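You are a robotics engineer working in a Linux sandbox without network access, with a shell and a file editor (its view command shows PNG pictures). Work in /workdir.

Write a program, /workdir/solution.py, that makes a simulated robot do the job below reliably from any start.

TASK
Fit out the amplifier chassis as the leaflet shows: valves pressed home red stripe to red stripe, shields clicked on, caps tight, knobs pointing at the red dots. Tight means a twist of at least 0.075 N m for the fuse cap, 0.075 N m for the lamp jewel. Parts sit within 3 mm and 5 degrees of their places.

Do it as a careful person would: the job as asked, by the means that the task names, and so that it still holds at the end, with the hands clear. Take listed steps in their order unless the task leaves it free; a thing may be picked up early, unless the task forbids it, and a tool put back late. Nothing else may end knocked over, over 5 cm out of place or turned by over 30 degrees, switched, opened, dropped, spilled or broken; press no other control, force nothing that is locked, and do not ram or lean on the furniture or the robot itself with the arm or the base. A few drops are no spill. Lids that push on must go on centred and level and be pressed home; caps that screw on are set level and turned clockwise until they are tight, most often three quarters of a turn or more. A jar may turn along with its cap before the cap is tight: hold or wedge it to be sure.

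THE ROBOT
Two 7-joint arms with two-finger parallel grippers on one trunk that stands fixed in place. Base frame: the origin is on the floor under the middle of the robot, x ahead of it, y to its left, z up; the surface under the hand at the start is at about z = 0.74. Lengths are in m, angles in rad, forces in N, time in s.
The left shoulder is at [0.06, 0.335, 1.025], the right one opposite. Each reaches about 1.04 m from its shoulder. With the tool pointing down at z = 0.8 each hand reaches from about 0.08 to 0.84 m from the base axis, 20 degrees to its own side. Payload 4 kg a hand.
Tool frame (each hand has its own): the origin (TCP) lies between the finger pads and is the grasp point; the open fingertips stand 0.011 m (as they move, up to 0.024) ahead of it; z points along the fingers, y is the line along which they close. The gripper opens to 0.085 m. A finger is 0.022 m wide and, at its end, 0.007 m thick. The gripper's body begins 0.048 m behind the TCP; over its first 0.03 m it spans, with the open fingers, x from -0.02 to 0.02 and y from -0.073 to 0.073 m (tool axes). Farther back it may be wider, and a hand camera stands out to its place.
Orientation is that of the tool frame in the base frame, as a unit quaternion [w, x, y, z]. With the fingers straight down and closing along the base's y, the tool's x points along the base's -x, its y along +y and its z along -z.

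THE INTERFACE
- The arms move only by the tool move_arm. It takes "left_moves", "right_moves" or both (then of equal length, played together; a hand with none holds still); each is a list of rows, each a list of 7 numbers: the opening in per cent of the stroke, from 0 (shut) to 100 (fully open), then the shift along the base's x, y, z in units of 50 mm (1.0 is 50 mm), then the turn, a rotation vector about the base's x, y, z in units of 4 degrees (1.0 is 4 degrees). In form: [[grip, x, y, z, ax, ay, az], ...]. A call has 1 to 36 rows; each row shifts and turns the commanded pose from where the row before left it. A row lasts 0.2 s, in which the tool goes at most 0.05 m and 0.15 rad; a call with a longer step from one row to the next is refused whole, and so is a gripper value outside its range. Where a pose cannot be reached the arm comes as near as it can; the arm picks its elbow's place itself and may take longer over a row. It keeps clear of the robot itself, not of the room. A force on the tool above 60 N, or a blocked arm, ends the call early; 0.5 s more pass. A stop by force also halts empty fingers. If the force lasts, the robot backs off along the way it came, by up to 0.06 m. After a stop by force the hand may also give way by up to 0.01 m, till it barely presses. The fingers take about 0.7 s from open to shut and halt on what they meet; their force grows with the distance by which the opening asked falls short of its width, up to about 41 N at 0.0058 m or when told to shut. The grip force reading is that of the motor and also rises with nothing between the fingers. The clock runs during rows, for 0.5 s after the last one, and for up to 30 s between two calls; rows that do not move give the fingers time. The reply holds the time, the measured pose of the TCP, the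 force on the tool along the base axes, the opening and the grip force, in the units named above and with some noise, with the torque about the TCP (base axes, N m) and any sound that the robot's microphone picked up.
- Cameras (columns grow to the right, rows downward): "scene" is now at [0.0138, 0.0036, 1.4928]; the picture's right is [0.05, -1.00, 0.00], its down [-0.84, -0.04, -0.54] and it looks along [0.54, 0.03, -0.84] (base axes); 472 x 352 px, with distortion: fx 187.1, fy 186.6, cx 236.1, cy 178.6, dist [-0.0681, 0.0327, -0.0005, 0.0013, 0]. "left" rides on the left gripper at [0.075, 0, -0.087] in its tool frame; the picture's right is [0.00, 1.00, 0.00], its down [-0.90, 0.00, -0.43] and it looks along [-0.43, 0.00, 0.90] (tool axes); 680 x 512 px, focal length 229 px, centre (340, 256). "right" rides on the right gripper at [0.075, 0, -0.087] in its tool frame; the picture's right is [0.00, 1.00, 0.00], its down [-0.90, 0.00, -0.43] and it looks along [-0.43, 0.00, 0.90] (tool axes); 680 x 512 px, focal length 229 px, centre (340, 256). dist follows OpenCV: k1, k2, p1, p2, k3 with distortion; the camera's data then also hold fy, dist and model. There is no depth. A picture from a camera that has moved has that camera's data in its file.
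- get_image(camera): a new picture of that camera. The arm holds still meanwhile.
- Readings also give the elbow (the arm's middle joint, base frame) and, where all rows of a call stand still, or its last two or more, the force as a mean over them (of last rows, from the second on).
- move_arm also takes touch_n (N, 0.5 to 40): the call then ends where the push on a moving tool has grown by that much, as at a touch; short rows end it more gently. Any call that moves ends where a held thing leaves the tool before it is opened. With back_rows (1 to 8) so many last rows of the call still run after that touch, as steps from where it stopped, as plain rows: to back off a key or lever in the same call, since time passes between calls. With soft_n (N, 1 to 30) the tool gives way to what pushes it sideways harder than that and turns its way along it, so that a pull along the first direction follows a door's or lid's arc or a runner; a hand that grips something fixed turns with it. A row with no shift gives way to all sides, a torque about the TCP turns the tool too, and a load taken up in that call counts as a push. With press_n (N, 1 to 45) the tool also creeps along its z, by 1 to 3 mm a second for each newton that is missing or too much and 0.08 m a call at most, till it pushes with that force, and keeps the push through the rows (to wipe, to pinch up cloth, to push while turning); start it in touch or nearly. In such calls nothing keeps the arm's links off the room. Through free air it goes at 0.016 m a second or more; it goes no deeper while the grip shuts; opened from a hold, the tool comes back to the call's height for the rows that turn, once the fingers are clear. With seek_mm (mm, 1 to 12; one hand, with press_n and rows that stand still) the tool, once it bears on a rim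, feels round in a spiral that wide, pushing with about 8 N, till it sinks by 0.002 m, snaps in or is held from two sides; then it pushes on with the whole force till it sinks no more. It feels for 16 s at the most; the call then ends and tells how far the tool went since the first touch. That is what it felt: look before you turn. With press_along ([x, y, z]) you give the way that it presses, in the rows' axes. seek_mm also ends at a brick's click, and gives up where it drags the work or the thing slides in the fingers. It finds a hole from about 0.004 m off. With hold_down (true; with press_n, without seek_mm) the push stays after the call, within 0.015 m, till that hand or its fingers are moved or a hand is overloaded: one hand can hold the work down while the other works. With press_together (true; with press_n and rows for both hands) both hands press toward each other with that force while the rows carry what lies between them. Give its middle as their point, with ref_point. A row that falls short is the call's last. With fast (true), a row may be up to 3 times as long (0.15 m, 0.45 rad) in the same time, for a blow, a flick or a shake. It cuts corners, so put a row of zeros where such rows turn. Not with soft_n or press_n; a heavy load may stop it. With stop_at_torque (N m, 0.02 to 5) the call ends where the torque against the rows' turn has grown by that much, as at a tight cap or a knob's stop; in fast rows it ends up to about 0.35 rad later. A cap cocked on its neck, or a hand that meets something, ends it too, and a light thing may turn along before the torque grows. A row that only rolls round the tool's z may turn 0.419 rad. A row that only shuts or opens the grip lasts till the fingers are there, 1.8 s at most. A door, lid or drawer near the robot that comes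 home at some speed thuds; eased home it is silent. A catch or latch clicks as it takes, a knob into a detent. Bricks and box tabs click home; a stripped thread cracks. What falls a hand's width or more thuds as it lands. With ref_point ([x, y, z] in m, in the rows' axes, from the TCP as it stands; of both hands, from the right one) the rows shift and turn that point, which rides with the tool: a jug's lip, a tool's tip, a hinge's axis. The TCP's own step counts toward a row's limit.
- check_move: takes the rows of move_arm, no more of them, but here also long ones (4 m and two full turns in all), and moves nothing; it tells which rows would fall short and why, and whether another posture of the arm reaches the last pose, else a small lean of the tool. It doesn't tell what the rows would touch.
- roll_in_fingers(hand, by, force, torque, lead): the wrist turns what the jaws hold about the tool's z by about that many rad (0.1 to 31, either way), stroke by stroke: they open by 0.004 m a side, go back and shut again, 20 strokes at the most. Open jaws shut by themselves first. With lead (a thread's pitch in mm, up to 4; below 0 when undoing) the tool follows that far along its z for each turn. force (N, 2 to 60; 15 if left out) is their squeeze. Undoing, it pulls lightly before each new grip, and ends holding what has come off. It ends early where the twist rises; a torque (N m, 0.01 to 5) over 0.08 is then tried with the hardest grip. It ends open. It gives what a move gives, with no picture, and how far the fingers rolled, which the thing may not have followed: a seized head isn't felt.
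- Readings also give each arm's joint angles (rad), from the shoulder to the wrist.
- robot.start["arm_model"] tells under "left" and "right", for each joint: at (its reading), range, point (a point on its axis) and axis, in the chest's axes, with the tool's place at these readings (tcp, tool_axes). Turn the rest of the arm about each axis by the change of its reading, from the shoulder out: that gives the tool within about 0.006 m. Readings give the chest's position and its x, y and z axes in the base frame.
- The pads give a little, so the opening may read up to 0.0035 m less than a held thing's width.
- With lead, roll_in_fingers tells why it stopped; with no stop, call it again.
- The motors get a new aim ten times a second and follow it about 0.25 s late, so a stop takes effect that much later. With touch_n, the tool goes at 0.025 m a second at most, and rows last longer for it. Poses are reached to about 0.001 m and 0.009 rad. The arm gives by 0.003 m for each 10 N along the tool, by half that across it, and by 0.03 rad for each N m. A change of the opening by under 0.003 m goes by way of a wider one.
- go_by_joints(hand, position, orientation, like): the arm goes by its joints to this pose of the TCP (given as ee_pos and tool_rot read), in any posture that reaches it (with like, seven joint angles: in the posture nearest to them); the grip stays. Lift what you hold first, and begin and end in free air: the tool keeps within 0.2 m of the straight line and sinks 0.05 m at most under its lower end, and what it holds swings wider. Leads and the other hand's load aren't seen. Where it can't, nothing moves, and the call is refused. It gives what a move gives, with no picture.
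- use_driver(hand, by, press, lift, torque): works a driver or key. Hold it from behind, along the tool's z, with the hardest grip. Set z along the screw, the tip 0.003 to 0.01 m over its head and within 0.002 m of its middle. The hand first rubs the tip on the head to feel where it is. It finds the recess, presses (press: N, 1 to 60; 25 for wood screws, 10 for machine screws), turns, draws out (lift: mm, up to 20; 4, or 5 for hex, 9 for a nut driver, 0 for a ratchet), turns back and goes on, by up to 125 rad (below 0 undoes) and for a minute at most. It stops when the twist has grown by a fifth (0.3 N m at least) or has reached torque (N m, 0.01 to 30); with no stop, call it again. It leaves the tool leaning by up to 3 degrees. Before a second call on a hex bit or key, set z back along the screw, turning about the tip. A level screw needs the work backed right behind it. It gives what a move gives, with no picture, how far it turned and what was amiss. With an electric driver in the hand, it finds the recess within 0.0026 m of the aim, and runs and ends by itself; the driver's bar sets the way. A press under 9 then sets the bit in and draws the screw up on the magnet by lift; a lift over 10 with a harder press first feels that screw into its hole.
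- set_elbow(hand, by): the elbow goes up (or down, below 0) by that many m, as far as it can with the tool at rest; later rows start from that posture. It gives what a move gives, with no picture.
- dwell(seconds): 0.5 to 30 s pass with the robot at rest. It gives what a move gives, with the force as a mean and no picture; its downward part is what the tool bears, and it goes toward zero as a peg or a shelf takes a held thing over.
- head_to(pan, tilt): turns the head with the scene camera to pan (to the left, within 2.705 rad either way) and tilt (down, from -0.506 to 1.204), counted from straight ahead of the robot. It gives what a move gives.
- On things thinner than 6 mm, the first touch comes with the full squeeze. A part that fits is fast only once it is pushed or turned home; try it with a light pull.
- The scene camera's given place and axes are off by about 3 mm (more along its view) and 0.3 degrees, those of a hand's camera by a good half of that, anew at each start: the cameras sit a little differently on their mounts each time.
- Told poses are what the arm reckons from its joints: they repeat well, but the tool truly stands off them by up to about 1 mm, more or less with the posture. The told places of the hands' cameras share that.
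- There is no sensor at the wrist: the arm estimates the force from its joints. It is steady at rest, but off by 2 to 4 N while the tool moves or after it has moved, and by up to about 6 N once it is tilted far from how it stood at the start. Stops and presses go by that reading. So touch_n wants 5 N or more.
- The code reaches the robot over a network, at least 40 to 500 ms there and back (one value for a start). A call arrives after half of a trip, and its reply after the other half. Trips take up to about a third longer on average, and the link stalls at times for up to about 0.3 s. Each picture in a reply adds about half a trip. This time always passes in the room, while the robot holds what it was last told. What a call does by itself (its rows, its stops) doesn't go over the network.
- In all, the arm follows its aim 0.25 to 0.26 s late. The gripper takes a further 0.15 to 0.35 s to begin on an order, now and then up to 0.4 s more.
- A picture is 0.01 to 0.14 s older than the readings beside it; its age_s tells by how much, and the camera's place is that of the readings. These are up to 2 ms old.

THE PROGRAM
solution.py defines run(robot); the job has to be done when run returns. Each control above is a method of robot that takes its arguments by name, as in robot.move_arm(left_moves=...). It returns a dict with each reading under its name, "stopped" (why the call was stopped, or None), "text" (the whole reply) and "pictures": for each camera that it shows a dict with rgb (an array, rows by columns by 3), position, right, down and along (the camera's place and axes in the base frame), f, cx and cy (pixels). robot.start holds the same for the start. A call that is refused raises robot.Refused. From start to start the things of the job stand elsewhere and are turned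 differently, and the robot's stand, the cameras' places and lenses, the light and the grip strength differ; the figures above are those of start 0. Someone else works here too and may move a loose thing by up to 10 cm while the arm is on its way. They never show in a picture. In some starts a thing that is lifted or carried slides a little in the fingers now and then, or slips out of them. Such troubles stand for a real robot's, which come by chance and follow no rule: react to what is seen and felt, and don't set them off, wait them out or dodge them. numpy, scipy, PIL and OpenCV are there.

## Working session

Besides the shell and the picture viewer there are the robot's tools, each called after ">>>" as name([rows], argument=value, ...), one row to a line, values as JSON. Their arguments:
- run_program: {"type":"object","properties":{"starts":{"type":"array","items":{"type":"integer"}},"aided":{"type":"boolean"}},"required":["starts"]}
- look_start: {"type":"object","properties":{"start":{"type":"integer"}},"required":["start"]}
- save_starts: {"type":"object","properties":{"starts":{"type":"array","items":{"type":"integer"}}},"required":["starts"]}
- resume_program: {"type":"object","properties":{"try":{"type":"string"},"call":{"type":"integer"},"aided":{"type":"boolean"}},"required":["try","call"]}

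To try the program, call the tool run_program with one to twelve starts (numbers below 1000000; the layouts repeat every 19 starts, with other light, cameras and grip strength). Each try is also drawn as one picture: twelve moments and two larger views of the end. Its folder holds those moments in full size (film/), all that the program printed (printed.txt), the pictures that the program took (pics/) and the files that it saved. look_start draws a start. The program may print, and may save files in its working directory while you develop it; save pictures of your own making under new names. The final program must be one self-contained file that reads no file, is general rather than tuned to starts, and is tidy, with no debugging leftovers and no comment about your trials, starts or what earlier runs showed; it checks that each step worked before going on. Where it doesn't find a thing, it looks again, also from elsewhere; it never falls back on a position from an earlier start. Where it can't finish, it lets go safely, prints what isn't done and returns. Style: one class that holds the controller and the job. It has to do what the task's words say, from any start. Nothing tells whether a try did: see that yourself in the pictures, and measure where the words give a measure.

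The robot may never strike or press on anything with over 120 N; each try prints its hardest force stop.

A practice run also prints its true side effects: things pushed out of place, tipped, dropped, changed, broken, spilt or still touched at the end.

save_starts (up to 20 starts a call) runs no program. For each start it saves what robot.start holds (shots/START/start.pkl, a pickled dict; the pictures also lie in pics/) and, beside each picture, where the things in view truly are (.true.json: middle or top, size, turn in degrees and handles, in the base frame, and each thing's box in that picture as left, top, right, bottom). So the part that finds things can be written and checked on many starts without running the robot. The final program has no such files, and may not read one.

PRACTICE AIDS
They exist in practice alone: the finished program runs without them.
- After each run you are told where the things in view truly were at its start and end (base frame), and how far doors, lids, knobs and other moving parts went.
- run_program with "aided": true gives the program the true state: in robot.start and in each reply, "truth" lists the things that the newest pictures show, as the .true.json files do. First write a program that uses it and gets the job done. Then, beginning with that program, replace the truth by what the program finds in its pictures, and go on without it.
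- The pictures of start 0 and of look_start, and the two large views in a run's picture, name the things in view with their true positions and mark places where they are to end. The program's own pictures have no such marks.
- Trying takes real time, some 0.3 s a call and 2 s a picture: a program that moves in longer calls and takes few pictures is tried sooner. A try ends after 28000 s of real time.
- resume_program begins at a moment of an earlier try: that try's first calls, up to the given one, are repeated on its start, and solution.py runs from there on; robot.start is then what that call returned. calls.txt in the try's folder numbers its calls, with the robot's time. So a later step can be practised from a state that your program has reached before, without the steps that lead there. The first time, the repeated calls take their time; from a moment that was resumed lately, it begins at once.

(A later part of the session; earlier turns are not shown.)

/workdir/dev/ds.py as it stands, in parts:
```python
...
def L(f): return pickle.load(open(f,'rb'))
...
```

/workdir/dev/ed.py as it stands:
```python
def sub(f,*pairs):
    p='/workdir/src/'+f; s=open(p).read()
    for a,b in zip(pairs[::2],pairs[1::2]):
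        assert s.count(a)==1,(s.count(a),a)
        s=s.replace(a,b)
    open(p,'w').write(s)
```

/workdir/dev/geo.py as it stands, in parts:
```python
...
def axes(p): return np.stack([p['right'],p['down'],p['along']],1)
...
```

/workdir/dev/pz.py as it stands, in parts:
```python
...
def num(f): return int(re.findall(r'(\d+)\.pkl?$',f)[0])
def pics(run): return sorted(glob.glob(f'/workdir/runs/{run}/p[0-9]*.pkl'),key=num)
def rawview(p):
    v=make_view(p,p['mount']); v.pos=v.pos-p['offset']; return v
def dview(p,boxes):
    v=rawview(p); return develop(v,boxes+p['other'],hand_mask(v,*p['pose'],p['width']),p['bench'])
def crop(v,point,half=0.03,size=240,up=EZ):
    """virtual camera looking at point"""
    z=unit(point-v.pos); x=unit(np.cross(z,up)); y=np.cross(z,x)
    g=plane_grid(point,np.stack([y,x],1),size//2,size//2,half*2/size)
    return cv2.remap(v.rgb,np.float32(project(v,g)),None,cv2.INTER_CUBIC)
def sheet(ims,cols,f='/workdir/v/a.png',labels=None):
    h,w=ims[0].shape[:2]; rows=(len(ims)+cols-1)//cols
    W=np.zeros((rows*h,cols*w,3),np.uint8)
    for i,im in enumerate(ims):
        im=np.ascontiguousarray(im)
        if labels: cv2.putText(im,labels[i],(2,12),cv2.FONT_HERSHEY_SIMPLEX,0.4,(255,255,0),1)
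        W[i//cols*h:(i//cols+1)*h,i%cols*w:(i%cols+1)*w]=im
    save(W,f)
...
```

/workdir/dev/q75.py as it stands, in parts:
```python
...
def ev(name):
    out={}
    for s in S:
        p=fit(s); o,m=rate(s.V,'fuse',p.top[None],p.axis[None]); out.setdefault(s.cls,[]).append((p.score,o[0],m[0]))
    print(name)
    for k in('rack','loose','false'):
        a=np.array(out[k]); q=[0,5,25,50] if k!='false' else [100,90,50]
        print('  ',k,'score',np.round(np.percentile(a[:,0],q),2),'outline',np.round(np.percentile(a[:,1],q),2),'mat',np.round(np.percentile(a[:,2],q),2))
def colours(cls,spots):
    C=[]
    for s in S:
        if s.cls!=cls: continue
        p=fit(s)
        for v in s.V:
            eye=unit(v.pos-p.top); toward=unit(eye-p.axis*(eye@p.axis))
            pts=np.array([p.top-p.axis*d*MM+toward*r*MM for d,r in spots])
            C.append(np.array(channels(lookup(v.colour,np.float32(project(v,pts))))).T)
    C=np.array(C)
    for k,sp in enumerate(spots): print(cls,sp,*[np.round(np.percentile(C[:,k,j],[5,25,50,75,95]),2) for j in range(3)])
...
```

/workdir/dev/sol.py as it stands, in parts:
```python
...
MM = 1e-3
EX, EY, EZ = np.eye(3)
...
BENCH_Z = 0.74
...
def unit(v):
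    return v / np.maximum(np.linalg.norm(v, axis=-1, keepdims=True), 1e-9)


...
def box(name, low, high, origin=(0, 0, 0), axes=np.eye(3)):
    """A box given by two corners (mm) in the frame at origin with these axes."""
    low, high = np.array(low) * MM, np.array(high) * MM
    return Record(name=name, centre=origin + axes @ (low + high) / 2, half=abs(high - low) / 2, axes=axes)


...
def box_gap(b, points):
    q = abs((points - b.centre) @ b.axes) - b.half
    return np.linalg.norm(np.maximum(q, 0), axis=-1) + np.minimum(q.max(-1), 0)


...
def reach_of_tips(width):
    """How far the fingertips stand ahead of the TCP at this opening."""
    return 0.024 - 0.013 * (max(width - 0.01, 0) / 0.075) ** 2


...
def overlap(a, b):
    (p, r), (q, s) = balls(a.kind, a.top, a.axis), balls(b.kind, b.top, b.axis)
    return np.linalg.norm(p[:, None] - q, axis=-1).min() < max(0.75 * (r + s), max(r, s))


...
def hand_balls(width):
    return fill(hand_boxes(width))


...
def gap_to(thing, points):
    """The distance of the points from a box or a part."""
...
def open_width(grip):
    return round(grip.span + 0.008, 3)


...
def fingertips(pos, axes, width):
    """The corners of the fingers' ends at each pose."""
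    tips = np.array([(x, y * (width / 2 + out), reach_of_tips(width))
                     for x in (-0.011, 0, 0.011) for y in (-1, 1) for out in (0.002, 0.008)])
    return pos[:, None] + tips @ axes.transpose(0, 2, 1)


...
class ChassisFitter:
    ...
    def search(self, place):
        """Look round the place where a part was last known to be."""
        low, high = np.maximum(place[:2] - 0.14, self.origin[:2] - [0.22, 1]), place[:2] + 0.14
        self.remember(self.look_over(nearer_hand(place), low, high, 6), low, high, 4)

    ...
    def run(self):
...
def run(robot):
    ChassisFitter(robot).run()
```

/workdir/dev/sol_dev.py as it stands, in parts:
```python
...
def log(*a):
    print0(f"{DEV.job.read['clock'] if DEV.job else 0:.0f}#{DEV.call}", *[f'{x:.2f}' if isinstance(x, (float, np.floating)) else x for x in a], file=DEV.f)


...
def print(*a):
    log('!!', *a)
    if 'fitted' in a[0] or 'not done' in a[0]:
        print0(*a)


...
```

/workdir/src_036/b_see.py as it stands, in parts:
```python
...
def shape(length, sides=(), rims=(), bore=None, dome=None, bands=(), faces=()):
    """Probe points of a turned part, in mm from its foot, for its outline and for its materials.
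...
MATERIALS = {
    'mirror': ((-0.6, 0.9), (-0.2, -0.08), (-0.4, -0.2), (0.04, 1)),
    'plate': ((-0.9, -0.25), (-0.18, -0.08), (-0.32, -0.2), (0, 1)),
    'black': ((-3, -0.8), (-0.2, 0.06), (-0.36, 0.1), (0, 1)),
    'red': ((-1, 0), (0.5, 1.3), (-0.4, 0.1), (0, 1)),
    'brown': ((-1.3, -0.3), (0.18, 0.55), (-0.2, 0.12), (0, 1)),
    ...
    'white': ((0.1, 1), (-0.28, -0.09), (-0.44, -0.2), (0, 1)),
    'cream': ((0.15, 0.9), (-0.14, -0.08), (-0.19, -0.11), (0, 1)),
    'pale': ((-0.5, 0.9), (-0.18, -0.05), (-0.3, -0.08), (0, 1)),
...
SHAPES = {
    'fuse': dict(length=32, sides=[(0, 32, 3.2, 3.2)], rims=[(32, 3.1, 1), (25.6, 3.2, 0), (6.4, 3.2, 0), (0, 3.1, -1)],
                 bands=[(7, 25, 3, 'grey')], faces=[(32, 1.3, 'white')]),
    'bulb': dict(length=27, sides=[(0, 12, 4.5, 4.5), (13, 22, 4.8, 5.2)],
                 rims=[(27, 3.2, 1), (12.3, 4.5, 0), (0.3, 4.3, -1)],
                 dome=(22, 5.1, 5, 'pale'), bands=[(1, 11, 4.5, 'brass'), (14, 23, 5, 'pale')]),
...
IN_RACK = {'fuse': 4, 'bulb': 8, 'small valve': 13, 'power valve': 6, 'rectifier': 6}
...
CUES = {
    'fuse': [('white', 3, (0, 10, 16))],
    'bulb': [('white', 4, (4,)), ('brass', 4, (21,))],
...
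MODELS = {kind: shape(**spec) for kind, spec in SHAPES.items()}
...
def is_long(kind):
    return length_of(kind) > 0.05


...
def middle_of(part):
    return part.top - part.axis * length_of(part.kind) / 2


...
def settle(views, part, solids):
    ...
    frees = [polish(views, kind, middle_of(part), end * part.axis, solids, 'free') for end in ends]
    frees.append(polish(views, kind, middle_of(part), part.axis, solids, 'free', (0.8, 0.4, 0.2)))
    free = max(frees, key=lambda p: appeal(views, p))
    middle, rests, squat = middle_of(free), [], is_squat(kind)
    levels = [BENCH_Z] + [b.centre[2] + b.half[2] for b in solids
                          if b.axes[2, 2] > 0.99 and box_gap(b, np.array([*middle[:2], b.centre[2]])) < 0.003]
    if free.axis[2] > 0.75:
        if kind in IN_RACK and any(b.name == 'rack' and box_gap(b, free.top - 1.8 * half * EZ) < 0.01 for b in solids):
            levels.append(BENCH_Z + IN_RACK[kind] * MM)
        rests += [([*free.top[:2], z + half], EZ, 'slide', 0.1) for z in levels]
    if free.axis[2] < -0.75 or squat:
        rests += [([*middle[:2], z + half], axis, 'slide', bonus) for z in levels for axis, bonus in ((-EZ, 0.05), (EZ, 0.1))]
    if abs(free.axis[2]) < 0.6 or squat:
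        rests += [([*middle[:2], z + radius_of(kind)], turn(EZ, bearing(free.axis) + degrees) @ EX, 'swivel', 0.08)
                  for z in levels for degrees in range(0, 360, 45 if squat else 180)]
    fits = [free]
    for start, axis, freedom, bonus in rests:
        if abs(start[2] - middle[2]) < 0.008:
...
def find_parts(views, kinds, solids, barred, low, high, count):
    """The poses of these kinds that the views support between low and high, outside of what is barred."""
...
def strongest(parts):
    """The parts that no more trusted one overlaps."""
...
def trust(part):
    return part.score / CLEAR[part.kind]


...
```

```bash
cd /workdir/dev; export OMP_NUM_THREADS=1 OPENBLAS_NUM_THREADS=1; sed -i "s|np.float32(project(v,pts))))).T|np.float32(project(v,pts))[None])[0])).T|" q75.py; python3 q75.py | tail -n +6
```

```text
rack (0, 0) [-0.32 -0.04  0.1   0.3   0.72] [-0.18 -0.12 -0.11 -0.1  -0.08] [-0.38 -0.21 -0.19 -0.18 -0.16]
rack (0, 1.3) [-0.28 -0.02  0.12  0.31  0.72] [-0.18 -0.12 -0.11 -0.1  -0.08] [-0.37 -0.22 -0.2  -0.19 -0.16]
rack (0, -1.3) [-0.3  -0.04  0.1   0.31  0.76] [-0.18 -0.12 -0.11 -0.1  -0.08] [-0.38 -0.21 -0.2  -0.18 -0.15]
rack (3, 3) [-1.2  -1.   -0.82 -0.68 -0.26] [-0.17 -0.14 -0.12 -0.1  -0.06] [-0.28 -0.25 -0.22 -0.18 -0.12]
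rack (9, 3) [-0.92 -0.7  -0.52 -0.34 -0.12] [-0.16 -0.15 -0.13 -0.12 -0.09] [-0.3  -0.27 -0.24 -0.22 -0.19]
rack (12, 3) [-1.12 -0.9  -0.74 -0.48 -0.26] [-0.17 -0.15 -0.14 -0.12 -0.1 ] [-0.31 -0.29 -0.25 -0.22 -0.18]
rack (14, 3) [-1.24 -1.08 -0.86 -0.58 -0.36] [-0.17 -0.16 -0.14 -0.13 -0.1 ] [-0.31 -0.29 -0.25 -0.22 -0.19]
loose (3, 3) [-0.88 -0.18  0.03  0.27  0.73] [-0.18 -0.13 -0.11 -0.1  -0.09] [-0.35 -0.23 -0.2  -0.18 -0.16]
loose (9, 3) [-0.29 -0.1   0.04  0.22  0.45] [-0.16 -0.14 -0.13 -0.12 -0.11] [-0.28 -0.24 -0.23 -0.22 -0.21]
loose (16, 3) [-0.27 -0.09  0.04  0.19  0.42] [-0.15 -0.14 -0.13 -0.12 -0.12] [-0.28 -0.24 -0.23 -0.22 -0.2 ]
loose (28, 3) [-0.91 -0.12  0.03  0.25  0.63] [-0.18 -0.13 -0.12 -0.11 -0.1 ] [-0.34 -0.23 -0.2  -0.18 -0.16]
false (0, 0) [-0.38 -0.24  0.08  0.34  0.56] [-0.19 -0.16 -0.13 -0.12 -0.08] [-0.31 -0.28 -0.25 -0.21 -0.15]
false (3, 3) [-0.36 -0.12  0.17  0.33  0.58] [-0.18 -0.15 -0.13 -0.12 -0.02] [-0.31 -0.27 -0.24 -0.21  0.05]
false (9, 3) [-0.4  -0.1   0.16  0.34  0.58] [-0.17 -0.14 -0.13 -0.11 -0.06] [-0.3  -0.26 -0.23 -0.2  -0.13]
false (16, 3) [-0.44 -0.06  0.16  0.34  0.6 ] [-0.17 -0.14 -0.13 -0.12 -0.06] [-0.29 -0.26 -0.23 -0.2  -0.09]
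[('032_start0', 130, 0.79), ('032_start9', 90, 0.77), ('032_start9', 90, 0.91), ('032_start9', 90, 0.87), ('032_start9', 90, 0.89), ('032_start9', 90, 0.78), ('032_start9', 90, 0.82), ('032_start9', 90, 0.79), ('034_start9', 0, 0.87)]
[(0.61, 'start9', 29), (0.61, 'start618', 90), (0.59, 'start618', 25), (0.59, 'start4', 0), (0.59, 'start228', 90), (0.59, 'start228', 29), (0.58, 'start618', 90), (0.57, 'start9', 101)]
```

```bash
cd /workdir/dev; export OMP_NUM_THREADS=1 OPENBLAS_NUM_THREADS=1; cat > q76.py <<'E'
from q75 import *
F=SHAPES['fuse']
MATERIALS['nickel']=((-0.1, 1), (-0.2, -0.08), (-0.4, -0.17), (0, 1))
MATERIALS['cer']=((-0.8, 0.9), (-0.18, -0.1), (-0.32, -0.19), (0, 1))
for name,spec in [('nickel',dict(F,faces=[(32,1.3,'nickel')])),
  ('nickel+cer',dict(F,faces=[(32,1.3,'nickel')],bands=[(7,25,3,'cer')])),
  ('nickel+pale',dict(F,faces=[(32,1.3,'nickel')],bands=[(7,25,3,'pale')])),
  ('nickel+cer r3.0',dict(F,faces=[(32,1.3,'nickel')],bands=[(7,25,3,'cer')],rims=[(31.7,2.9,1),(25.6,3.2,0),(6.4,3.2,0),(.3,2.9,-1)])),
  ('nickel+cer r3.3',dict(F,faces=[(32,1.3,'nickel')],bands=[(7,25,3,'cer')],rims=[(31.5,3.2,1),(25.6,3.2,0),(6.4,3.2,0),(.5,3.2,-1)])),
  ('nickel+cer 25',dict(F,faces=[(32,1.3,'nickel')],bands=[(7,25,3,'cer')],rims=[(31.7,3.1,1),(25,3.2,0),(7,3.2,0),(.3,3.1,-1)])),
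  ('nickel+cer s3',dict(F,faces=[(32,1.3,'nickel')],bands=[(7,25,3,'cer')],sides=[(0,32,3,3)])),
  ]:
    MODELS['fuse']=shape(**spec); ev(name)
E
python3 q76.py; grep -n "def find_parts" -B32 -A36 ../src/b_see.py | grep -v '^[0-9]*-$' | cut -d- -f2-
```

```text
114
nickel
   rack score [0.89 1.01 1.13 1.23] outline [0.44 0.6  0.69 0.76] mat [0.37 0.55 0.68 0.75]
   loose score [1.13 1.13 1.14 1.19] outline [0.59 0.61 0.71 0.78] mat [0.69 0.73 0.79 0.81]
   false score [0.99 0.87 0.81] outline [0.64 0.56 0.36] mat [0.95 0.93 0.89]
nickel+cer
   rack score [0.95 1.06 1.18 1.28] outline [0.44 0.6  0.69 0.76] mat [0.49 0.64 0.77 0.84]
   loose score [1.13 1.13 1.16 1.2 ] outline [0.59 0.61 0.72 0.78] mat [0.74 0.77 0.82 0.84]
   false score [1.   0.88 0.82] outline [0.64 0.56 0.36] mat [0.95 0.93 0.9 ]
nickel+pale
   rack score [0.88 1.01 1.13 1.23] outline [0.44 0.6  0.69 0.76] mat [0.37 0.55 0.68 0.74]
   loose score [1.13 1.13 1.15 1.2 ] outline [0.59 0.61 0.71 0.78] mat [0.7  0.74 0.8  0.82]
   false score [1.14 0.91 0.83] outline [0.64 0.56 0.36] mat [0.95 0.95 0.91]
nickel+cer r3.0
   rack score [0.9  1.03 1.16 1.24] outline [0.39 0.57 0.66 0.72] mat [0.49 0.64 0.77 0.84]
   loose score [1.13 1.13 1.14 1.19] outline [0.59 0.61 0.71 0.78] mat [0.74 0.77 0.81 0.84]
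   false score [0.99 0.91 0.82] outline [0.63 0.58 0.38] mat [0.95 0.93 0.9 ]
nickel+cer r3.3
   rack score [0.87 1.07 1.21 1.27] outline [0.36 0.59 0.7  0.75] mat [0.49 0.64 0.77 0.84]
   loose score [1.09 1.11 1.13 1.14] outline [0.59 0.59 0.66 0.74] mat [0.78 0.79 0.82 0.84]
   false score [1.   0.91 0.81] outline [0.64 0.58 0.34] mat [0.95 0.93 0.89]
nickel+cer 25
   rack score [0.92 1.05 1.19 1.28] outline [0.41 0.6  0.69 0.76] mat [0.49 0.64 0.77 0.84]
   loose score [1.1  1.1  1.13 1.16] outline [0.56 0.58 0.68 0.74] mat [0.77 0.79 0.83 0.84]
   false score [0.98 0.9  0.81] outline [0.63 0.56 0.38] mat [0.95 0.93 0.89]
nickel+cer s3
   rack score [0.95 1.07 1.2  1.29] outline [0.44 0.6  0.7  0.77] mat [0.49 0.64 0.77 0.84]
   loose score [1.15 1.16 1.16 1.21] outline [0.63 0.65 0.7  0.82] mat [0.74 0.77 0.81 0.84]
   false score [1.   0.87 0.82] outline [0.65 0.53 0.36] mat [0.95 0.93 0.88]
        for k, z in enumerate(zs):
            p = flat + z * rot[2]
            pixels = p[..., :2] / np.maximum(p[..., 2:], 1e-3) * f + c
            weight = (lookup(v.depth, pixels) > p[..., 2] * 1000 - 3) * ramp(p[..., 2], 0.45, 0.25) * (p[..., 2] > 0.04)
            total[k] += lookup(maps, pixels).reshape(total.shape[1:]) * weight[..., None]
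            amount[k] += weight
    total /= 255 * amount[..., None]
    return total, amount
def cue_points(views, cues, taken, low, high, count):
    """For each (material, size): the free places between low and high where the views agree on such a blob."""
    step = 0.003
    materials = sorted({m for m, _ in cues})
    share, _ = shares(views, materials, low, high, step)
    found = {}
    for material, size in cues:
        sigma = size * MM / step
        blob = np.array([blur(s, 0.5 * sigma) - 0.8 * blur(s, 1.4 * sigma) for s in share[..., materials.index(material)]])
        k, i, j = np.nonzero((blob > 0.06) & (blob == maximum_filter(blob, (5, 2 * int(sigma) + 1, 2 * int(sigma) + 1))))
        points = (low + np.column_stack([i, j, k]) * step)[np.argsort(-blob[k, i, j])]
        for thing in taken:
            points = points[gap_to(thing, points) > (-0.002 if getattr(thing, 'name', '') == 'rack' else 0.002)]
        found[material, size] = points[:count]
    return found
DIRECTIONS = np.array([turn(EZ, 360 * k / n) @ turn(EY, tilt) @ EZ
                       for tilt, n in ((0, 1), (20, 8), (40, 14), (65, 20), (90, 24), (115, 20), (140, 14), (180, 1))
                       for k in range(n)])
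455:def find_parts(views, kinds, solids, barred, low, high, count):
    """The poses of these kinds that the views support between low and high, outside of what is barred."""
    cues = cue_points(views, {c[:2] for kind in kinds for c in CUES[kind]}, solids + barred, np.array(low), high, 5 * count)
    found = []
    for kind in kinds:
        guesses = []
        for material, size, depths in CUES[kind]:
            axes = np.tile(DIRECTIONS, (len(depths), 1))
            for point in cues[material, size]:
                near = best_views(views, point, 7)
                tops = point + axes * np.repeat(depths, len(DIRECTIONS))[:, None] * MM
                sunk = np.maximum(BENCH_Z - lowest(kind, tops, axes), 0)
                tops[:, 2] += sunk
                able = np.flatnonzero(sunk < 0.012)
                if len(near) < 2 or not len(able):
                    continue
                score = merit(near[:5], kind, tops[able], axes[able], [b for b in solids if box_gap(b, point) < 0.1], True)
                for group in (abs(axes[able, 2]) > 0.99, abs(axes[able, 2]) < 0.99):
                    k = np.where(group, score, -9).argmax()
                    if group[k] and score[k] > 0.3:
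                        guesses.append((score[k], near, Record(kind=kind, top=tops[able[k]], axis=axes[able[k]])))
        fits = []
        for _, near, guess in sorted(guesses, key=lambda g: -g[0])[:2 * count]:
            fit = polish(near, kind, middle_of(guess), guess.axis, solids, 'free' if abs(guess.axis[2]) < 0.99 else 'shift', (3, 1.5))
            fits.append((fit, near))
        kept = []
        for fit, near in sorted(fits, key=lambda f: -f[0].score):
            if len(kept) < count and fit.score > 0.5 and not any(
                    np.linalg.norm(fit.top - p.top) < 0.006 and angle(fit.axis, p.axis) < 25 for p in kept):
                kept.append(settle(near, fit, solids))
        found += kept
    return found
def strongest(parts):
    """The parts that no more trusted one overlaps."""
    kept = []
```

```bash
cd /workdir/dev; export OMP_NUM_THREADS=1 OPENBLAS_NUM_THREADS=1; grep -n "'grey'\|'white'" ../src/*.py | cut -c1-150; python3 - <<'E'
from ed import sub
sub('b_see.py',"""    'cream': (""","""    'nickel': ((-0.1, 1), (-0.2, -0.08), (-0.4, -0.17), (0, 1)),
    'ceramic': ((-0.8, 0.9), (-0.18, -0.1), (-0.32, -0.19), (0, 1)),
    'cream': (""",
"bands=[(7, 25, 3, 'grey')], faces=[(32, 1.3, 'white')]","bands=[(7, 25, 3, 'ceramic')], faces=[(32, 1.3, 'nickel')]",
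"'fuse': [('white', 3, (0, 10, 16))]","'fuse': [('nickel', 3, (0, 10, 16))]",
"""            levels.append(BENCH_Z + IN_RACK[kind] * MM)
""","""            rests.append(([*free.top[:2], BENCH_Z + IN_RACK[kind] * MM + half], EZ, 'slide', 0.1 if is_long(kind) else 0.2))
""")
E
cd ..; sh dev/build.sh dev; cd dev; cat > q77.py <<'E'
"""first left survey of logged runs: where is the fuse ranked"""
from q66 import *
import os
def one(run):
    G=sorted(glob.glob(f'/workdir/runs/{run}/survey_*.pk'),key=num); G2=sorted(glob.glob(f'/workdir/runs/{run}/grasp_*.pk'),key=num)
    if not G or not G2: return None
    d=L(G[0]); B,o=d['boxes'],d['origin']; P=[L(f) for f in pics(run) if num(f)<=num(G[0])][-14:]
    if any('mount' not in p for p in P): return None
    V=[dview(p,B) for p in P]; low=o[:2]+[-.22,-.01]; high=low+[.51,.41]
    barred=[box('rear',(x,r,-100),(400,l,400),o,np.eye(3)) for x,l,r in((60,150,-150),(135,*d['leaflet']))]
    F=strongest(find_parts(V,['fuse','bulb'],B,barred,[*low,BENCH_Z+.003],[*high,BENCH_Z+.105],8))
    rack=[b for b in B if b.name=='rack'][0]
    fu=[p for p in F if p.kind=='fuse']; true=[p for p in fu if box_gap(rack,middle_of(p)-.005*EZ)<0 and p.axis[2]>.99]
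    old=[trust(p) for p in d['loose'] if p.kind=='fuse']
    return run[4:],[round(trust(p),2) for p in true],round(max([trust(p) for p in fu if not any(p is q for q in true)]+[0]),2),round(max(old+[0]),2),[round(trust(p),2) for p in F if p.kind=='bulb' and box_gap(rack,middle_of(p)-.007*EZ)<0]
if __name__=='__main__':
    from multiprocessing import Pool
    runs=[os.path.basename(r) for r in sorted(glob.glob('/workdir/runs/02[89]_*')+glob.glob('/workdir/runs/03[036]_*'))]
    for r in Pool(2).imap(one,runs):
        if r: print(*r,end=' | ')
E
time python3 q77.py 2>&1 | sed 's/np.float..//g'
```

```text
../src/b_see.py:174:    'white': ((0.1, 1), (-0.28, -0.09), (-0.44, -0.2), (0, 1)),
../src/b_see.py:179:    'grey': ((-0.5, 0.9), (-0.19, -0.11), (-0.35, -0.2), (0, 1)),
../src/b_see.py:183:                 bands=[(7, 25, 3, 'grey')], faces=[(32, 1.3, 'white')]),
../src/b_see.py:194:                   bands=[(5, 62, 14, 'pale')], faces=[(67, 9.7, 'grey'), (67, 3, 'black')]),
../src/b_see.py:224:    'fuse': [('white', 3, (0, 10, 16))],
../src/b_see.py:225:    'bulb': [('white', 4, (4,)), ('brass', 4, (21,))],
../src/b_see.py:230:    'shield': [('black', 5, (0,)), ('grey', 12, (2, 18, 34, 50))],
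start108 [(0.83)] 0.53 0.73 [] | start109 [(1.03)] 0.6 0.91 [] | start110 [(0.9)] 0.6 0.81 [] | start111 [(1.0)] 0.61 0.86 [] | start112 [(0.93)] 0.62 0.83 [] | start113 [(0.99)] 0.6 0.9 [] | start114 [(0.96)] 0.67 0.86 [] | start200 [(0.98)] 0.59 0.88 [] | start242 [(0.95)] 0.65 0.83 [] | start115 [(0.97)] 0.61 0.86 [] | start116 [(0.99)] 0.61 0.89 [] | start117 [(0.95)] 0.59 0.85 [] | start118 [(0.94)] 0.59 0.84 [] | start119 [(1.0)] 0.61 0.89 [] | start131 [(0.94)] 0.61 0.83 [] | start132 [(0.93)] 0.56 0 [] | start150 [(0.97)] 0.6 0.86 [] | start151 [(1.03)] 0.58 0.92 [] | start207 [(0.96)] 0.58 0.85 [] | start217 [(1.07)] 0.61 0.95 [] | start220 [(1.04)] 0.66 0.93 [] | start221 [(1.01)] 0.61 0.9 [] | start227 [(1.01)] 0.57 0.91 [] | start228 [(0.9)] 0.62 0.64 [] | start233 [(0.93)] 0.57 0.83 [] | start234 [(0.94)] 0.6 0.83 [] | start254 [(0.95)] 0.63 0.86 [] | start208 [(0.97)] 0.58 0.89 [] | start212 [(0.99)] 0.62 0.88 [] | start218 [(1.01)] 0.58 0.9 [] | start227 [(0.97)] 0.62 0.88 [] | start236 [(1.06)] 0.61 0.96 [] | start238 [(0.99)] 0.6 0.91 [] | start247 [(0.93)] 0.63 0.83 [] | start501 [(0.95)] 0.63 0.84 [] | start507 [(0.89)] 0.52 0.79 [] | start609 [(0.93)] 0.58 0.82 [] | start610 [(0.89)] 0.59 0.78 [] | start611 [(1.01)] 0.6 0.9 [] | start613 [(0.98)] 0.62 0.87 [] | start615 [(0.92)] 0.62 0.82 [] | start616 [(1.03)] 0.59 0.94 [] | start618 [(0.77)] 0.54 0.67 [] | start619 [(0.98)] 0.62 0.87 [] | start621 [(0.84)] 0.56 0.74 [] | 
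real	1m36.256s
user	2m59.323s
sys	0m4.274s
```

```bash
cd /workdir; export OMP_NUM_THREADS=1 OPENBLAS_NUM_THREADS=1; grep 'unclear' runs/02[0289]*/log.txt runs/03[036]*/log.txt | grep -v ' fuse@' | cut -c6-110; python3 - <<'E'
import re,glob,numpy as np,collections
R=collections.defaultdict(list)
for f in sorted(glob.glob('runs/02[89]*/log.txt')+glob.glob('runs/03[036]*/log.txt')):
    for l in open(f):
        m=re.search(r' seen \w+ (.*?)@.*? tilt (\d+) tr (\S+).* was (\S+)',l)
        if m: R[m[1]].append((round((float(m[3])+float(m[4]))/2,2),float(m[3]),int(m[2]),f[9:-8]))
for k,v in R.items(): print(k,len(v),sorted(v)[:5])
R=collections.defaultdict(list)
for f in sorted(glob.glob('runs/02[89]*/log.txt')+glob.glob('runs/03[036]*/log.txt')):
    for l in open(f):
        m=re.search(r' check (.*?)@.*? tilt (\d+) tr (\S+).* sg (\S+) off',l)
        if m: R[m[1]].append((float(m[3]),f[9:-8]))
for k,v in R.items(): print('check',k,len(v),sorted(v)[:4])
E
```

```text
020_start64/log.txt:352#239 unclear right bulb@[-146 -392  -52] tilt 90 tr 0.52
020_start64/log.txt:568#381 unclear right bulb@[-145 -393  -52] tilt 90 tr 0.51
020_start64/log.txt:836#560 unclear right bulb@[-146 -393  -52] tilt 90 tr 0.52
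020_start64/log.txt:1082#727 unclear right bulb@[-146 -393  -52] tilt 90 tr 0.50
028_start242/log.txt:1518#716 unclear left knob@[ -72 -249  -48] tilt 0 tr 0.63 mark None
030_start207/log.txt:402#251 unclear right fuse cap@[ -96 -182  -47] tilt 0 tr 0.62
030_start227/log.txt:1397#865 unclear right power valve@[ 293 -418   -5] tilt 34 tr 0.28 mark None
030_start227/log.txt:1546#992 unclear right power valve@[ 301 -433    5] tilt 0 tr 0.08 mark None
030_start233/log.txt:388#251 unclear right fuse cap@[-165 -116  -47] tilt 0 tr 0.60
033_start507/log.txt:268#176 unclear left bulb@[ -1 303 -52] tilt 90 tr 0.62
bulb 57 [(0.83, 0.87, 0, 'start131'), (0.84, 0.91, 85, 'start108'), (0.88, 0.94, 90, 'start615'), (0.88, 0.95, 90, 'start254'), (0.89, 1.0, 0, 'start207')]
fuse 45 [(0.64, 0.64, 0, 'start118'), (0.7, 0.7, 0, 'start110'), (0.76, 0.68, 0, 'start234'), (0.77, 0.81, 0, 'start108'), (0.78, 0.74, 0, 'start233')]
jewel 47 [(0.8, 0.71, 0, 'start208'), (0.83, 0.87, 0, 'start212'), (0.85, 0.79, 0, 'start200'), (0.86, 0.85, 0, 'start113'), (0.86, 0.89, 0, 'start233')]
fuse cap 45 [(0.86, 0.85, 0, 'start118'), (0.92, 0.79, 0, 'start115'), (0.93, 0.93, 0, 'start238'), (0.93, 0.97, 0, 'start110'), (0.93, 0.97, 0, 'start200')]
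small valve 144 [(0.65, 0.65, 90, 'start115'), (0.75, 0.75, 67, 'start619'), (0.77, 0.78, 90, 'start621'), (0.78, 0.8, 90, 'start609'), (0.79, 0.72, 90, 'start507')]
shield 138 [(0.75, 0.71, 3, 'start242'), (0.77, 0.73, 0, 'start131'), (0.79, 0.76, 1, 'start113'), (0.8, 0.79, 0, 'start113'), (0.81, 0.82, 0, 'start621')]
power valve 88 [(0.84, 0.78, 90, 'start613'), (0.88, 0.83, 90, 'start119'), (0.88, 0.87, 90, 'start233'), (0.89, 0.87, 0, 'start228'), (0.89, 0.87, 0, 'start247')]
rectifier 43 [(0.88, 0.91, 0, 'start227'), (0.91, 0.87, 90, 'start233'), (0.91, 1.01, 0, 'start113'), (0.92, 0.88, 90, 'start613'), (0.93, 0.88, 50, 'start242')]
knob 178 [(0.77, 0.66, 0, 'start115'), (0.78, 0.74, 0, 'start609'), (0.8, 0.67, 0, 'start610'), (0.8, 0.71, 0, 'start208'), (0.8, 0.73, 0, 'start114')]
check bulb 45 [(0.72, 'start254'), (0.73, 'start242'), (0.74, 'start115'), (0.75, 'start238')]
check fuse 44 [(0.54, 'start227'), (0.57, 'start242'), (0.58, 'start208'), (0.62, 'start217')]
check jewel 46 [(0.67, 'start200'), (0.72, 'start236'), (0.73, 'start114'), (0.74, 'start118')]
check fuse cap 44 [(0.77, 'start118'), (0.8, 'start218'), (0.81, 'start113'), (0.81, 'start228')]
check small valve 184 [(0.66, 'start616'), (0.68, 'start208'), (0.68, 'start619'), (0.69, 'start228')]
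check shield 132 [(0.72, 'start227'), (0.72, 'start242'), (0.75, 'start113'), (0.76, 'start110')]
check power valve 113 [(0.65, 'start227'), (0.66, 'start113'), (0.68, 'start610'), (0.7, 'start113')]
check rectifier 55 [(0.7, 'start113'), (0.7, 'start247'), (0.71, 'start208'), (0.74, 'start108')]
check knob 185 [(0.59, 'start116'), (0.59, 'start507'), (0.61, 'start242'), (0.62, 'start254')]
```

```bash
cd /workdir/dev; export OMP_NUM_THREADS=1 OPENBLAS_NUM_THREADS=1; grep -n "def hand_boxes" -A26 ../src/a_head.py | cut -d- -f2-; grep -n "def hand_balls" -A22 ../src/*.py | cut -d- -f3-; grep -E '^(87[0-3]|89[2-4]) ' ../runs/036_start609/calls.txt; grep -E '#(871|872|892|893) ' ../runs/036_start609/log.txt | cut -c1-260; python3 - <<'E'
from pz import *
for c in (865,887):
    d=L(f'/workdir/runs/036_start609/grasp_{c}.pk'); p=d['plan']; o=d['origin']
    things=d['boxes']+[q for q in d['loose'] if not overlap(q,p.part)]+[s.part for s in d['sites'] if s.part]
    B=hand_balls(open_width(p.grip)); print(open_width(p.grip), (fingertips(p.pos[None],p.axes[None],open_width(p.grip))[0,:,2].min()-BENCH_Z)*1000)
    for dz in (0,.006):
        P=p.pos+dz*EZ+B[:,:3]@p.axes.T; R=[]
        for t in things:
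            g=gap_to(t,P)-B[:,3]; k=g.argmin(); R.append((round(g[k]*1000,1),getattr(t,'name',getattr(t,'kind','')),np.round(B[k,:4]*1000).tolist()))
        print(c,dz,sorted(R)[:4])
E
```

```text
98:def hand_boxes(width):
    """The gripper, its camera and the wrist as boxes in the tool frame."""
    w, tip = width / MM / 2, reach_of_tips(width) / MM
    boxes = [box('palm', (-20, -40, -100), (20, 40, -48)),
             box('camera', (20, -16, -118), (99, 16, -80)),
             box('plug', (-57, -20, -126), (-20, 20, -79)),
             box('bracket', (20, -50, -190), (83, 50, -129)),
             box('neck', (-36, -36, -240), (36, 36, -88)),
             box('wrist', (-50, -50, -370), (50, 50, -240))]
    for s in (-1, 1):
        boxes.append(box('finger', (-11, s * w, tip - 40), (11, s * (w + 8), tip)))
        joint, corner, knuckle = (w + 7.5, tip - 44.5), (w + 25.5, tip - 51), (max(58, w + 25), -72)
        for a, b, depth in ((joint, corner, 13.5), (corner, knuckle, 13.5), (joint, (12.7, -78), 19.5)):
            a, b = np.array([0, s * a[0], a[1]]), np.array([0, s * b[0], b[1]])
            along = unit(b - a)
            axes = np.stack([EX, np.cross(along, EX), along], 1)
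            boxes.append(box('link', (-depth, -6.5, -6), (depth, 6.5, np.linalg.norm(b - a) + 6), a * MM, axes))
        boxes.append(box('link', (-13.5, s * 30, -88), (13.5, s * (max(58, w + 25) + 5), -66)))
    return boxes

../src/d_plan.py:74:def hand_balls(width):
    return fill(hand_boxes(width))


def load_balls(held):
    radius = radius_of(held.kind)
    return np.float32([(*(held.top - d * held.axis), radius, 0)
                       for d in np.linspace(radius, length_of(held.kind) - 0.8 * radius, 6)])


def gap_to(thing, points):
    """The distance of the points from a box or a part."""
    if hasattr(thing, 'half'):
        return box_gap(thing, points)
    d = points - middle_of(thing)
    along = d @ thing.axis
    q = np.stack([abs(along) - length_of(thing.kind) / 2,
                  np.sqrt(np.maximum((d * d).sum(-1) - along ** 2, 0)) - radius_of(thing.kind)], -1)
    return np.linalg.norm(np.maximum(q, 0), axis=-1) + np.minimum(q.max(-1), 0)


def bounds(thing):
    if hasattr(thing, 'half'):
870 1662.0 s move_arm
871 1663.2 s move_arm
872 1665.8 s move_arm
873 1667.6 s move_arm
892 1701.1 s move_arm
893 1703.7 s move_arm
894 1705.5 s move_arm
1666#872   missed off [ 0.3 -1.2  6.1] F [1.8, 1.5, 1.7] [-0.53, 0.34, 0.12]
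1704#893   missed off [0.3 0.7 6.9] F [1.2, -1.1, 1.2] [0.08, 0.21, -0.07]
0.028 4.508351999999882
865 0 [(np.float64(3.2), 'knob', [2.0, 18.0, 13.0, 4.0]), (np.float64(18.3), 'chassis', [7.0, 40.0, -28.0, 6.0]), (np.float64(18.8), 'jewel', [83.0, 0.0, -96.0, 16.0]), (np.float64(18.8), 'power valve', [83.0, 0.0, -96.0, 16.0])]
865 0.006 [(np.float64(3.2), 'knob', [2.0, 18.0, 19.0, 4.0]), (np.float64(18.8), 'power valve', [83.0, 0.0, -102.0, 16.0]), (np.float64(18.9), 'chassis', [7.0, 40.0, -28.0, 6.0]), (np.float64(23.9), 'shield', [83.0, 0.0, -96.0, 16.0])]
0.028 4.508351999999882
887 0 [(np.float64(4.0), 'knob', [-2.0, -18.0, 13.0, 4.0]), (np.float64(4.7), 'chassis', [13.0, 21.0, -22.0, 6.0]), (np.float64(7.1), 'rectifier', [83.0, 0.0, -102.0, 16.0]), (np.float64(15.9), 'fuse cap', [60.0, 0.0, -96.0, 16.0])]
887 0.006 [(np.float64(4.0), 'knob', [-2.0, -18.0, 19.0, 4.0]), (np.float64(4.7), 'chassis', [13.0, 21.0, -22.0, 6.0]), (np.float64(7.1), 'rectifier', [83.0, 0.0, -102.0, 16.0]), (np.float64(17.9), 'power valve', [83.0, 0.0, -102.0, 16.0])]
```

```bash
cd /workdir; for f in runs/02*/log.txt runs/03*/log.txt; do grep -B3 '  missed' $f | grep -E 'glimpse|missed' | awk -v f=$f '/glimpse/{g=$0} /missed/{print substr(f,6,13), substr(g,index(g,"glimpse")+13,42), substr($0,index($0,"missed")+7,70)}'; done | cut -c1-150; grep -n "def open_width" -A5 src/*.py;  grep -n "def tightness" -A5 src/*.py; cd dev;  python3 - <<'E'
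from pz import *
ims=[]
for f in pics('036_start609'):
    if num(f) in (869,891):
        p=L(f); v=rawview(p); pos,ax=p['pose']
        for s in (-1,1):
            c=pos+ax@np.array([0,s*.022,0.005]); im=np.ascontiguousarray(crop(v,c,.035,400,ax[:,2]))
            ims.append(im)
sheet(ims,4)
E
```

```text
020_start64/l bulb@[ 74 338 -52] tilt 90 tr 0.91 off [ 1.4 -0.9  4.9] F [1.3, -2.9, 3.0] [0.43, 0.21, 0.09]
022_start62/l rectifier@[237 323 -38] tilt 90 tr 0.74 ma off [ 0.5 -0.2  0.4] F [1.5, 0.8, 0.0] [-0.2, 0.36, 0.01]
030_start233/ rectifier@[-133   -4   54] tilt 23 tr 0.67 off [ 0.3 -0.4  0.4] F [0.2, 0.5, 0.3] [0.08, 0.18, 0.04]
035_start12/l fuse cap@[-182  102  -48] tilt 90 tr 0.84  off [0.3 2.8 5.8] F [-0.9, 0.6, 1.0] [-0.19, -0.07, -0.13]
035_start12/l fuse cap@[-182  103  -48] tilt 90 tr 0.90  off [0.2 0.5 9.1] F [-0.6, 0.6, 1.0] [-0.08, -0.05, 0.02]
035_start8/lo knob@[-167  -24  -46] tilt 90 tr 0.84 mark off [ 2.1 -1.7  3.3] F [0.9, -1.8, 6.1] [0.37, -0.31, 0.14]
036_start609/ knob@[-128  -97  -48] tilt 0 tr 0.78 mark  off [ 0.3 -1.2  6.1] F [1.8, 1.5, 1.7] [-0.53, 0.34, 0.12]
036_start609/ knob@[-114 -130  -48] tilt 0 tr 0.84 mark  off [0.3 0.7 6.9] F [1.2, -1.1, 1.2] [0.08, 0.21, -0.07]
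src/d_plan.py:272:def open_width(grip):
src/d_plan.py-273-    return round(grip.span + 0.008, 3)
src/d_plan.py-274-
src/d_plan.py-275-
src/d_plan.py-276-@lru_cache(maxsize=None)
src/d_plan.py-277-def grips(kind):
src/d_plan.py:119:def tightness(gap):
src/d_plan.py-120-    """The cost of leaving no more than this gap."""
src/d_plan.py-121-    return np.where(gap < 0.001, np.inf, (np.maximum(0.009 - gap, 0) / 0.004) ** 2 + 8 * (PLENTY - gap))
src/d_plan.py-122-
src/d_plan.py-123-
src/d_plan.py-124-def strain(slack):
```

View /workdir/v/a.png

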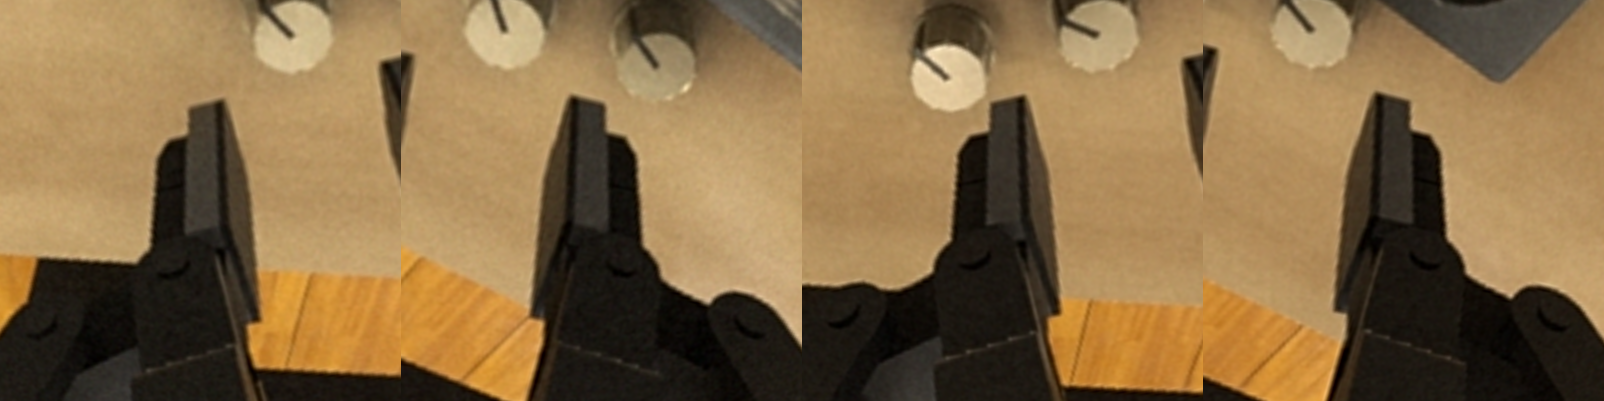

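```bash
cd /workdir/dev; export OMP_NUM_THREADS=1 OPENBLAS_NUM_THREADS=1; cat > q78.py <<'E'
from pz import *
ims=[]
def overlay(p,s,boxes,size=520,half=.022):
    v=rawview(p); pos,ax=p['pose']; w=p['width']/2; tip=reach_of_tips(p['width'])
    c=pos+ax@np.array([0,s*(w+.008),tip-.016]); im=crop(v,c,half,size,ax[:,2])
    im=np.ascontiguousarray(np.uint8(255*(im/255.)**.5))
    z=unit(c-v.pos); x=unit(np.cross(z,ax[:,2])); y=np.cross(z,x); D=np.linalg.norm(c-v.pos)
    for (lo,hi),col in boxes:
        C=np.array([(a,s*(w/MM+b),tip/MM+d) for a in(lo[0],hi[0]) for b in(lo[1],hi[1]) for d in(lo[2],hi[2])])*MM
        P=pos+C@ax.T-v.pos; q=np.stack([P@x,P@y],1)/(P@z)[:,None]*D/(2*half/size)+size/2
        for i in range(8):
            for j in range(i):
                if bin(i^j).count('1')==1: cv2.line(im,tuple(int(k) for k in q[i]),tuple(int(k) for k in q[j]),col,1)
    return im
for f in pics('036_start609'):
    if num(f) in (869,865):
        p=L(f); print(p['width'])
        for s in (-1,1): ims.append(overlay(p,s,[(((-11,0,-38),(11,7,0)),(0,255,0)),(((-7.5,7,-38),(7.5,13,-6)),(255,0,0))]))
sheet(ims,2)
E
python3 q78.py; grep -n "def fill" -A16 ../src/d_plan.py | cut -d- -f2-
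```

```text
0.0848
0.028
63:def fill(boxes):
    """Balls (x, y, z, radius, whether part of a finger) that fill the boxes."""
    rows = []
    for b in boxes:
        radius = b.half.min()
        spans = [np.linspace(radius - h, h - radius, int(np.ceil((h - radius) / radius * 1.2)) + 1) for h in b.half]
        rows += [(*(b.centre + b.axes @ p), radius, b.name == 'finger') for p in product(*spans)]
    return np.array(rows, np.float32)


@lru_cache(maxsize=None)
def hand_balls(width):
    return fill(hand_boxes(width))


def load_balls(held):
    radius = radius_of(held.kind)
```

View /workdir/v/a.png

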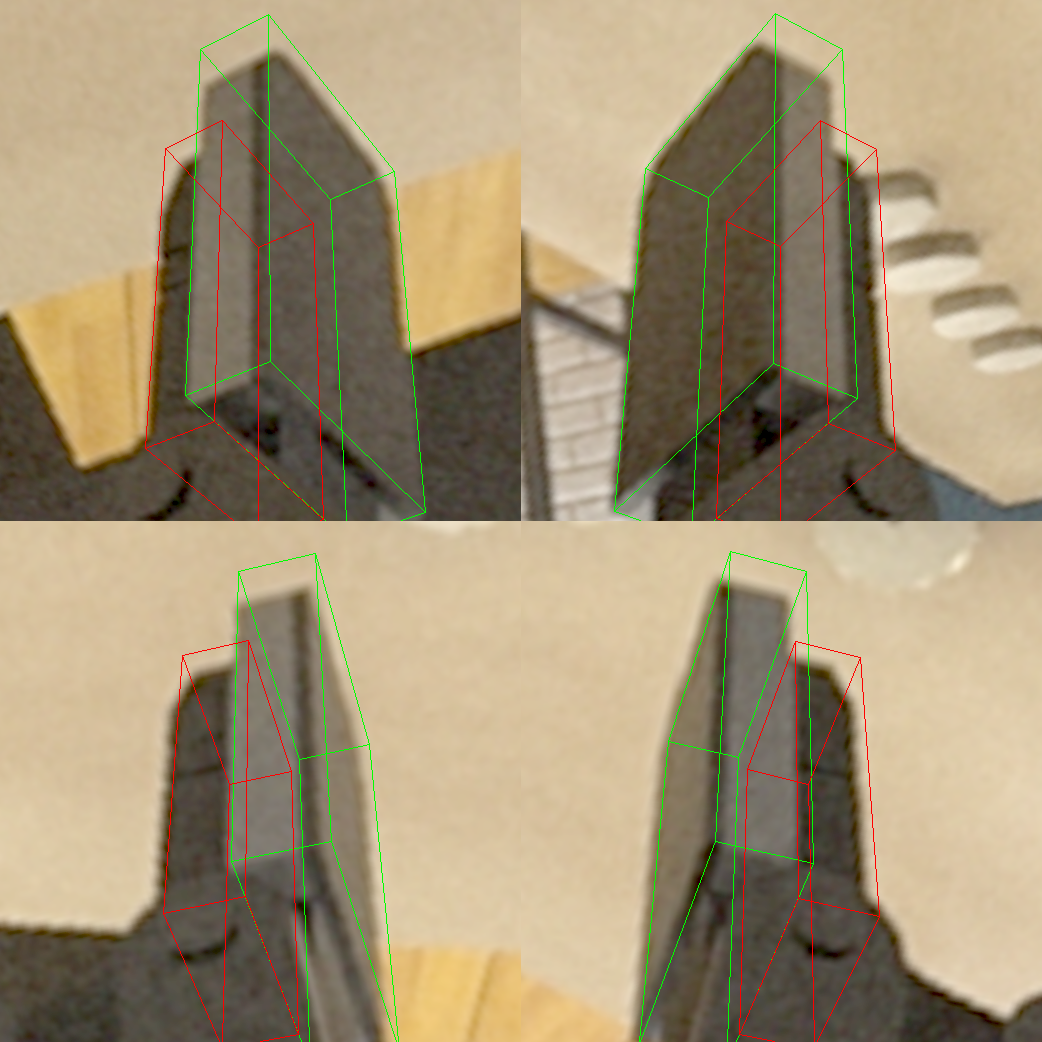

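```bash
cd /workdir/dev; export OMP_NUM_THREADS=1 OPENBLAS_NUM_THREADS=1; python3 - <<'E'
from ed import sub
sub('a_head.py',"""        joint, corner, knuckle =""","""        boxes.append(box('link', (-7.5, s * (w + 1), tip - 40), (7.5, s * (w + 13), tip - 6)))
        joint, corner, knuckle =""")
E
cd ..; sh dev/build.sh dev; cd dev; python3 t7.py prep "range(19)"; time python3 t7.py dry "range(19)" 2>&1 | tail -25 | cut -c1-260
```

```text
0 cpu 15 sim 644 
1 cpu 18 sim 733 small valve:[stand] | knob: r0 stand 2.8 (2s)[stand]
2 cpu 52 sim 770 bulb: r90 pass 5.3 (0s)[pass [45. 11.] 0 insert 2.8] | power valve: l20 insert 2.7 (1s) | rectifier: l90 pass 9.3 (2s)[pass [-45.  -0.] 0 insert 2.9]
3 cpu 27 sim 819 bulb: r90 lay 9.5 (1s)[lay] l90 pass 5.2 (0s)[pass [-45.  -0.] 0 insert 2.3] | rectifier: l90 pass 3.8 (1s)[pass [-45.  -0.] 0 insert 0.9]
4 cpu 14 sim 660 
5 cpu 19 sim 761 power valve: l90 pass 4.2 (0s)[pass [-45.   0.] 0 insert 1.8] | rectifier: l90 pass 7.0 (1s)[pass [-45.  -0.] 0 insert 0.8]
6 cpu 13 sim 675 
7 cpu 33 sim 768 bulb: PUSH PUSH l90 pass 5.3 (0s)[pass [-45.  11.] 0 insert 2.4] | rectifier: l90 pass 3.9 (1s)[pass [-45.  11.] 0 insert 0.9]
8 cpu 22 sim 762 jewel: l20 stand 3.4 (1s)[stand] | small valve: r90 pass 4.6 (1s)[pass [45. 11.] 0 insert 1.2] | knob: l20 stand 3.6 (2s)[stand]
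9 cpu 14 sim 651 
10 cpu 18 sim 759 small valve: PUSH r90 pass 4.4 (1s)[pass [45.  0.] 0 insert 1.1]
11 cpu 16 sim 703 small valve: r45 stand 3.9 (1s)[stand] | knob: r0 insert 2.3 (0s)
12 cpu 20 sim 701 small valve: l20 insert 2.0 (4s) r20 insert 2.2 (2s) | shield: r20 insert 2.5 (1s) | knob: r20 insert 2.9 (1s)
13 cpu 27 sim 788 bulb: PUSH PUSH l90 pass 5.3 (0s)[pass [-45.  -0.] 0 insert 2.3] | small valve: l115 pass 4.7 (1s)[pass [-70.  -0.] 0 insert 1.3]
14 cpu 16 sim 688 power valve: l0 insert 2.3 (1s) | rectifier: l20 insert 3.4 (1s)
15 cpu 12 sim 672 
16 cpu 15 sim 692 rectifier: l90 pass 4.1 (1s)[pass [-45.  11.] 0 insert 0.8]
17 cpu 18 sim 684 bulb: r0 insert 5.1 (2s) | small valve: l20 insert 2.7 (3s) | shield: r20 insert 2.5 (1s) | power valve: l20 insert 2.5 (0s) | rectifier: l20 insert 2.4 (0s)
18 cpu 15 sim 635 fuse: r20 insert 3.2 (1s) | shield: r20 insert 2.5 (1s) r20 insert 2.5 (1s) | power valve: l20 insert 2.2 (1s) l20 insert 2.4 (0s) | rectifier: l20 insert 2.8 (0s)
real	3m19.098s
user	6m17.695s
sys	0m7.400s
```

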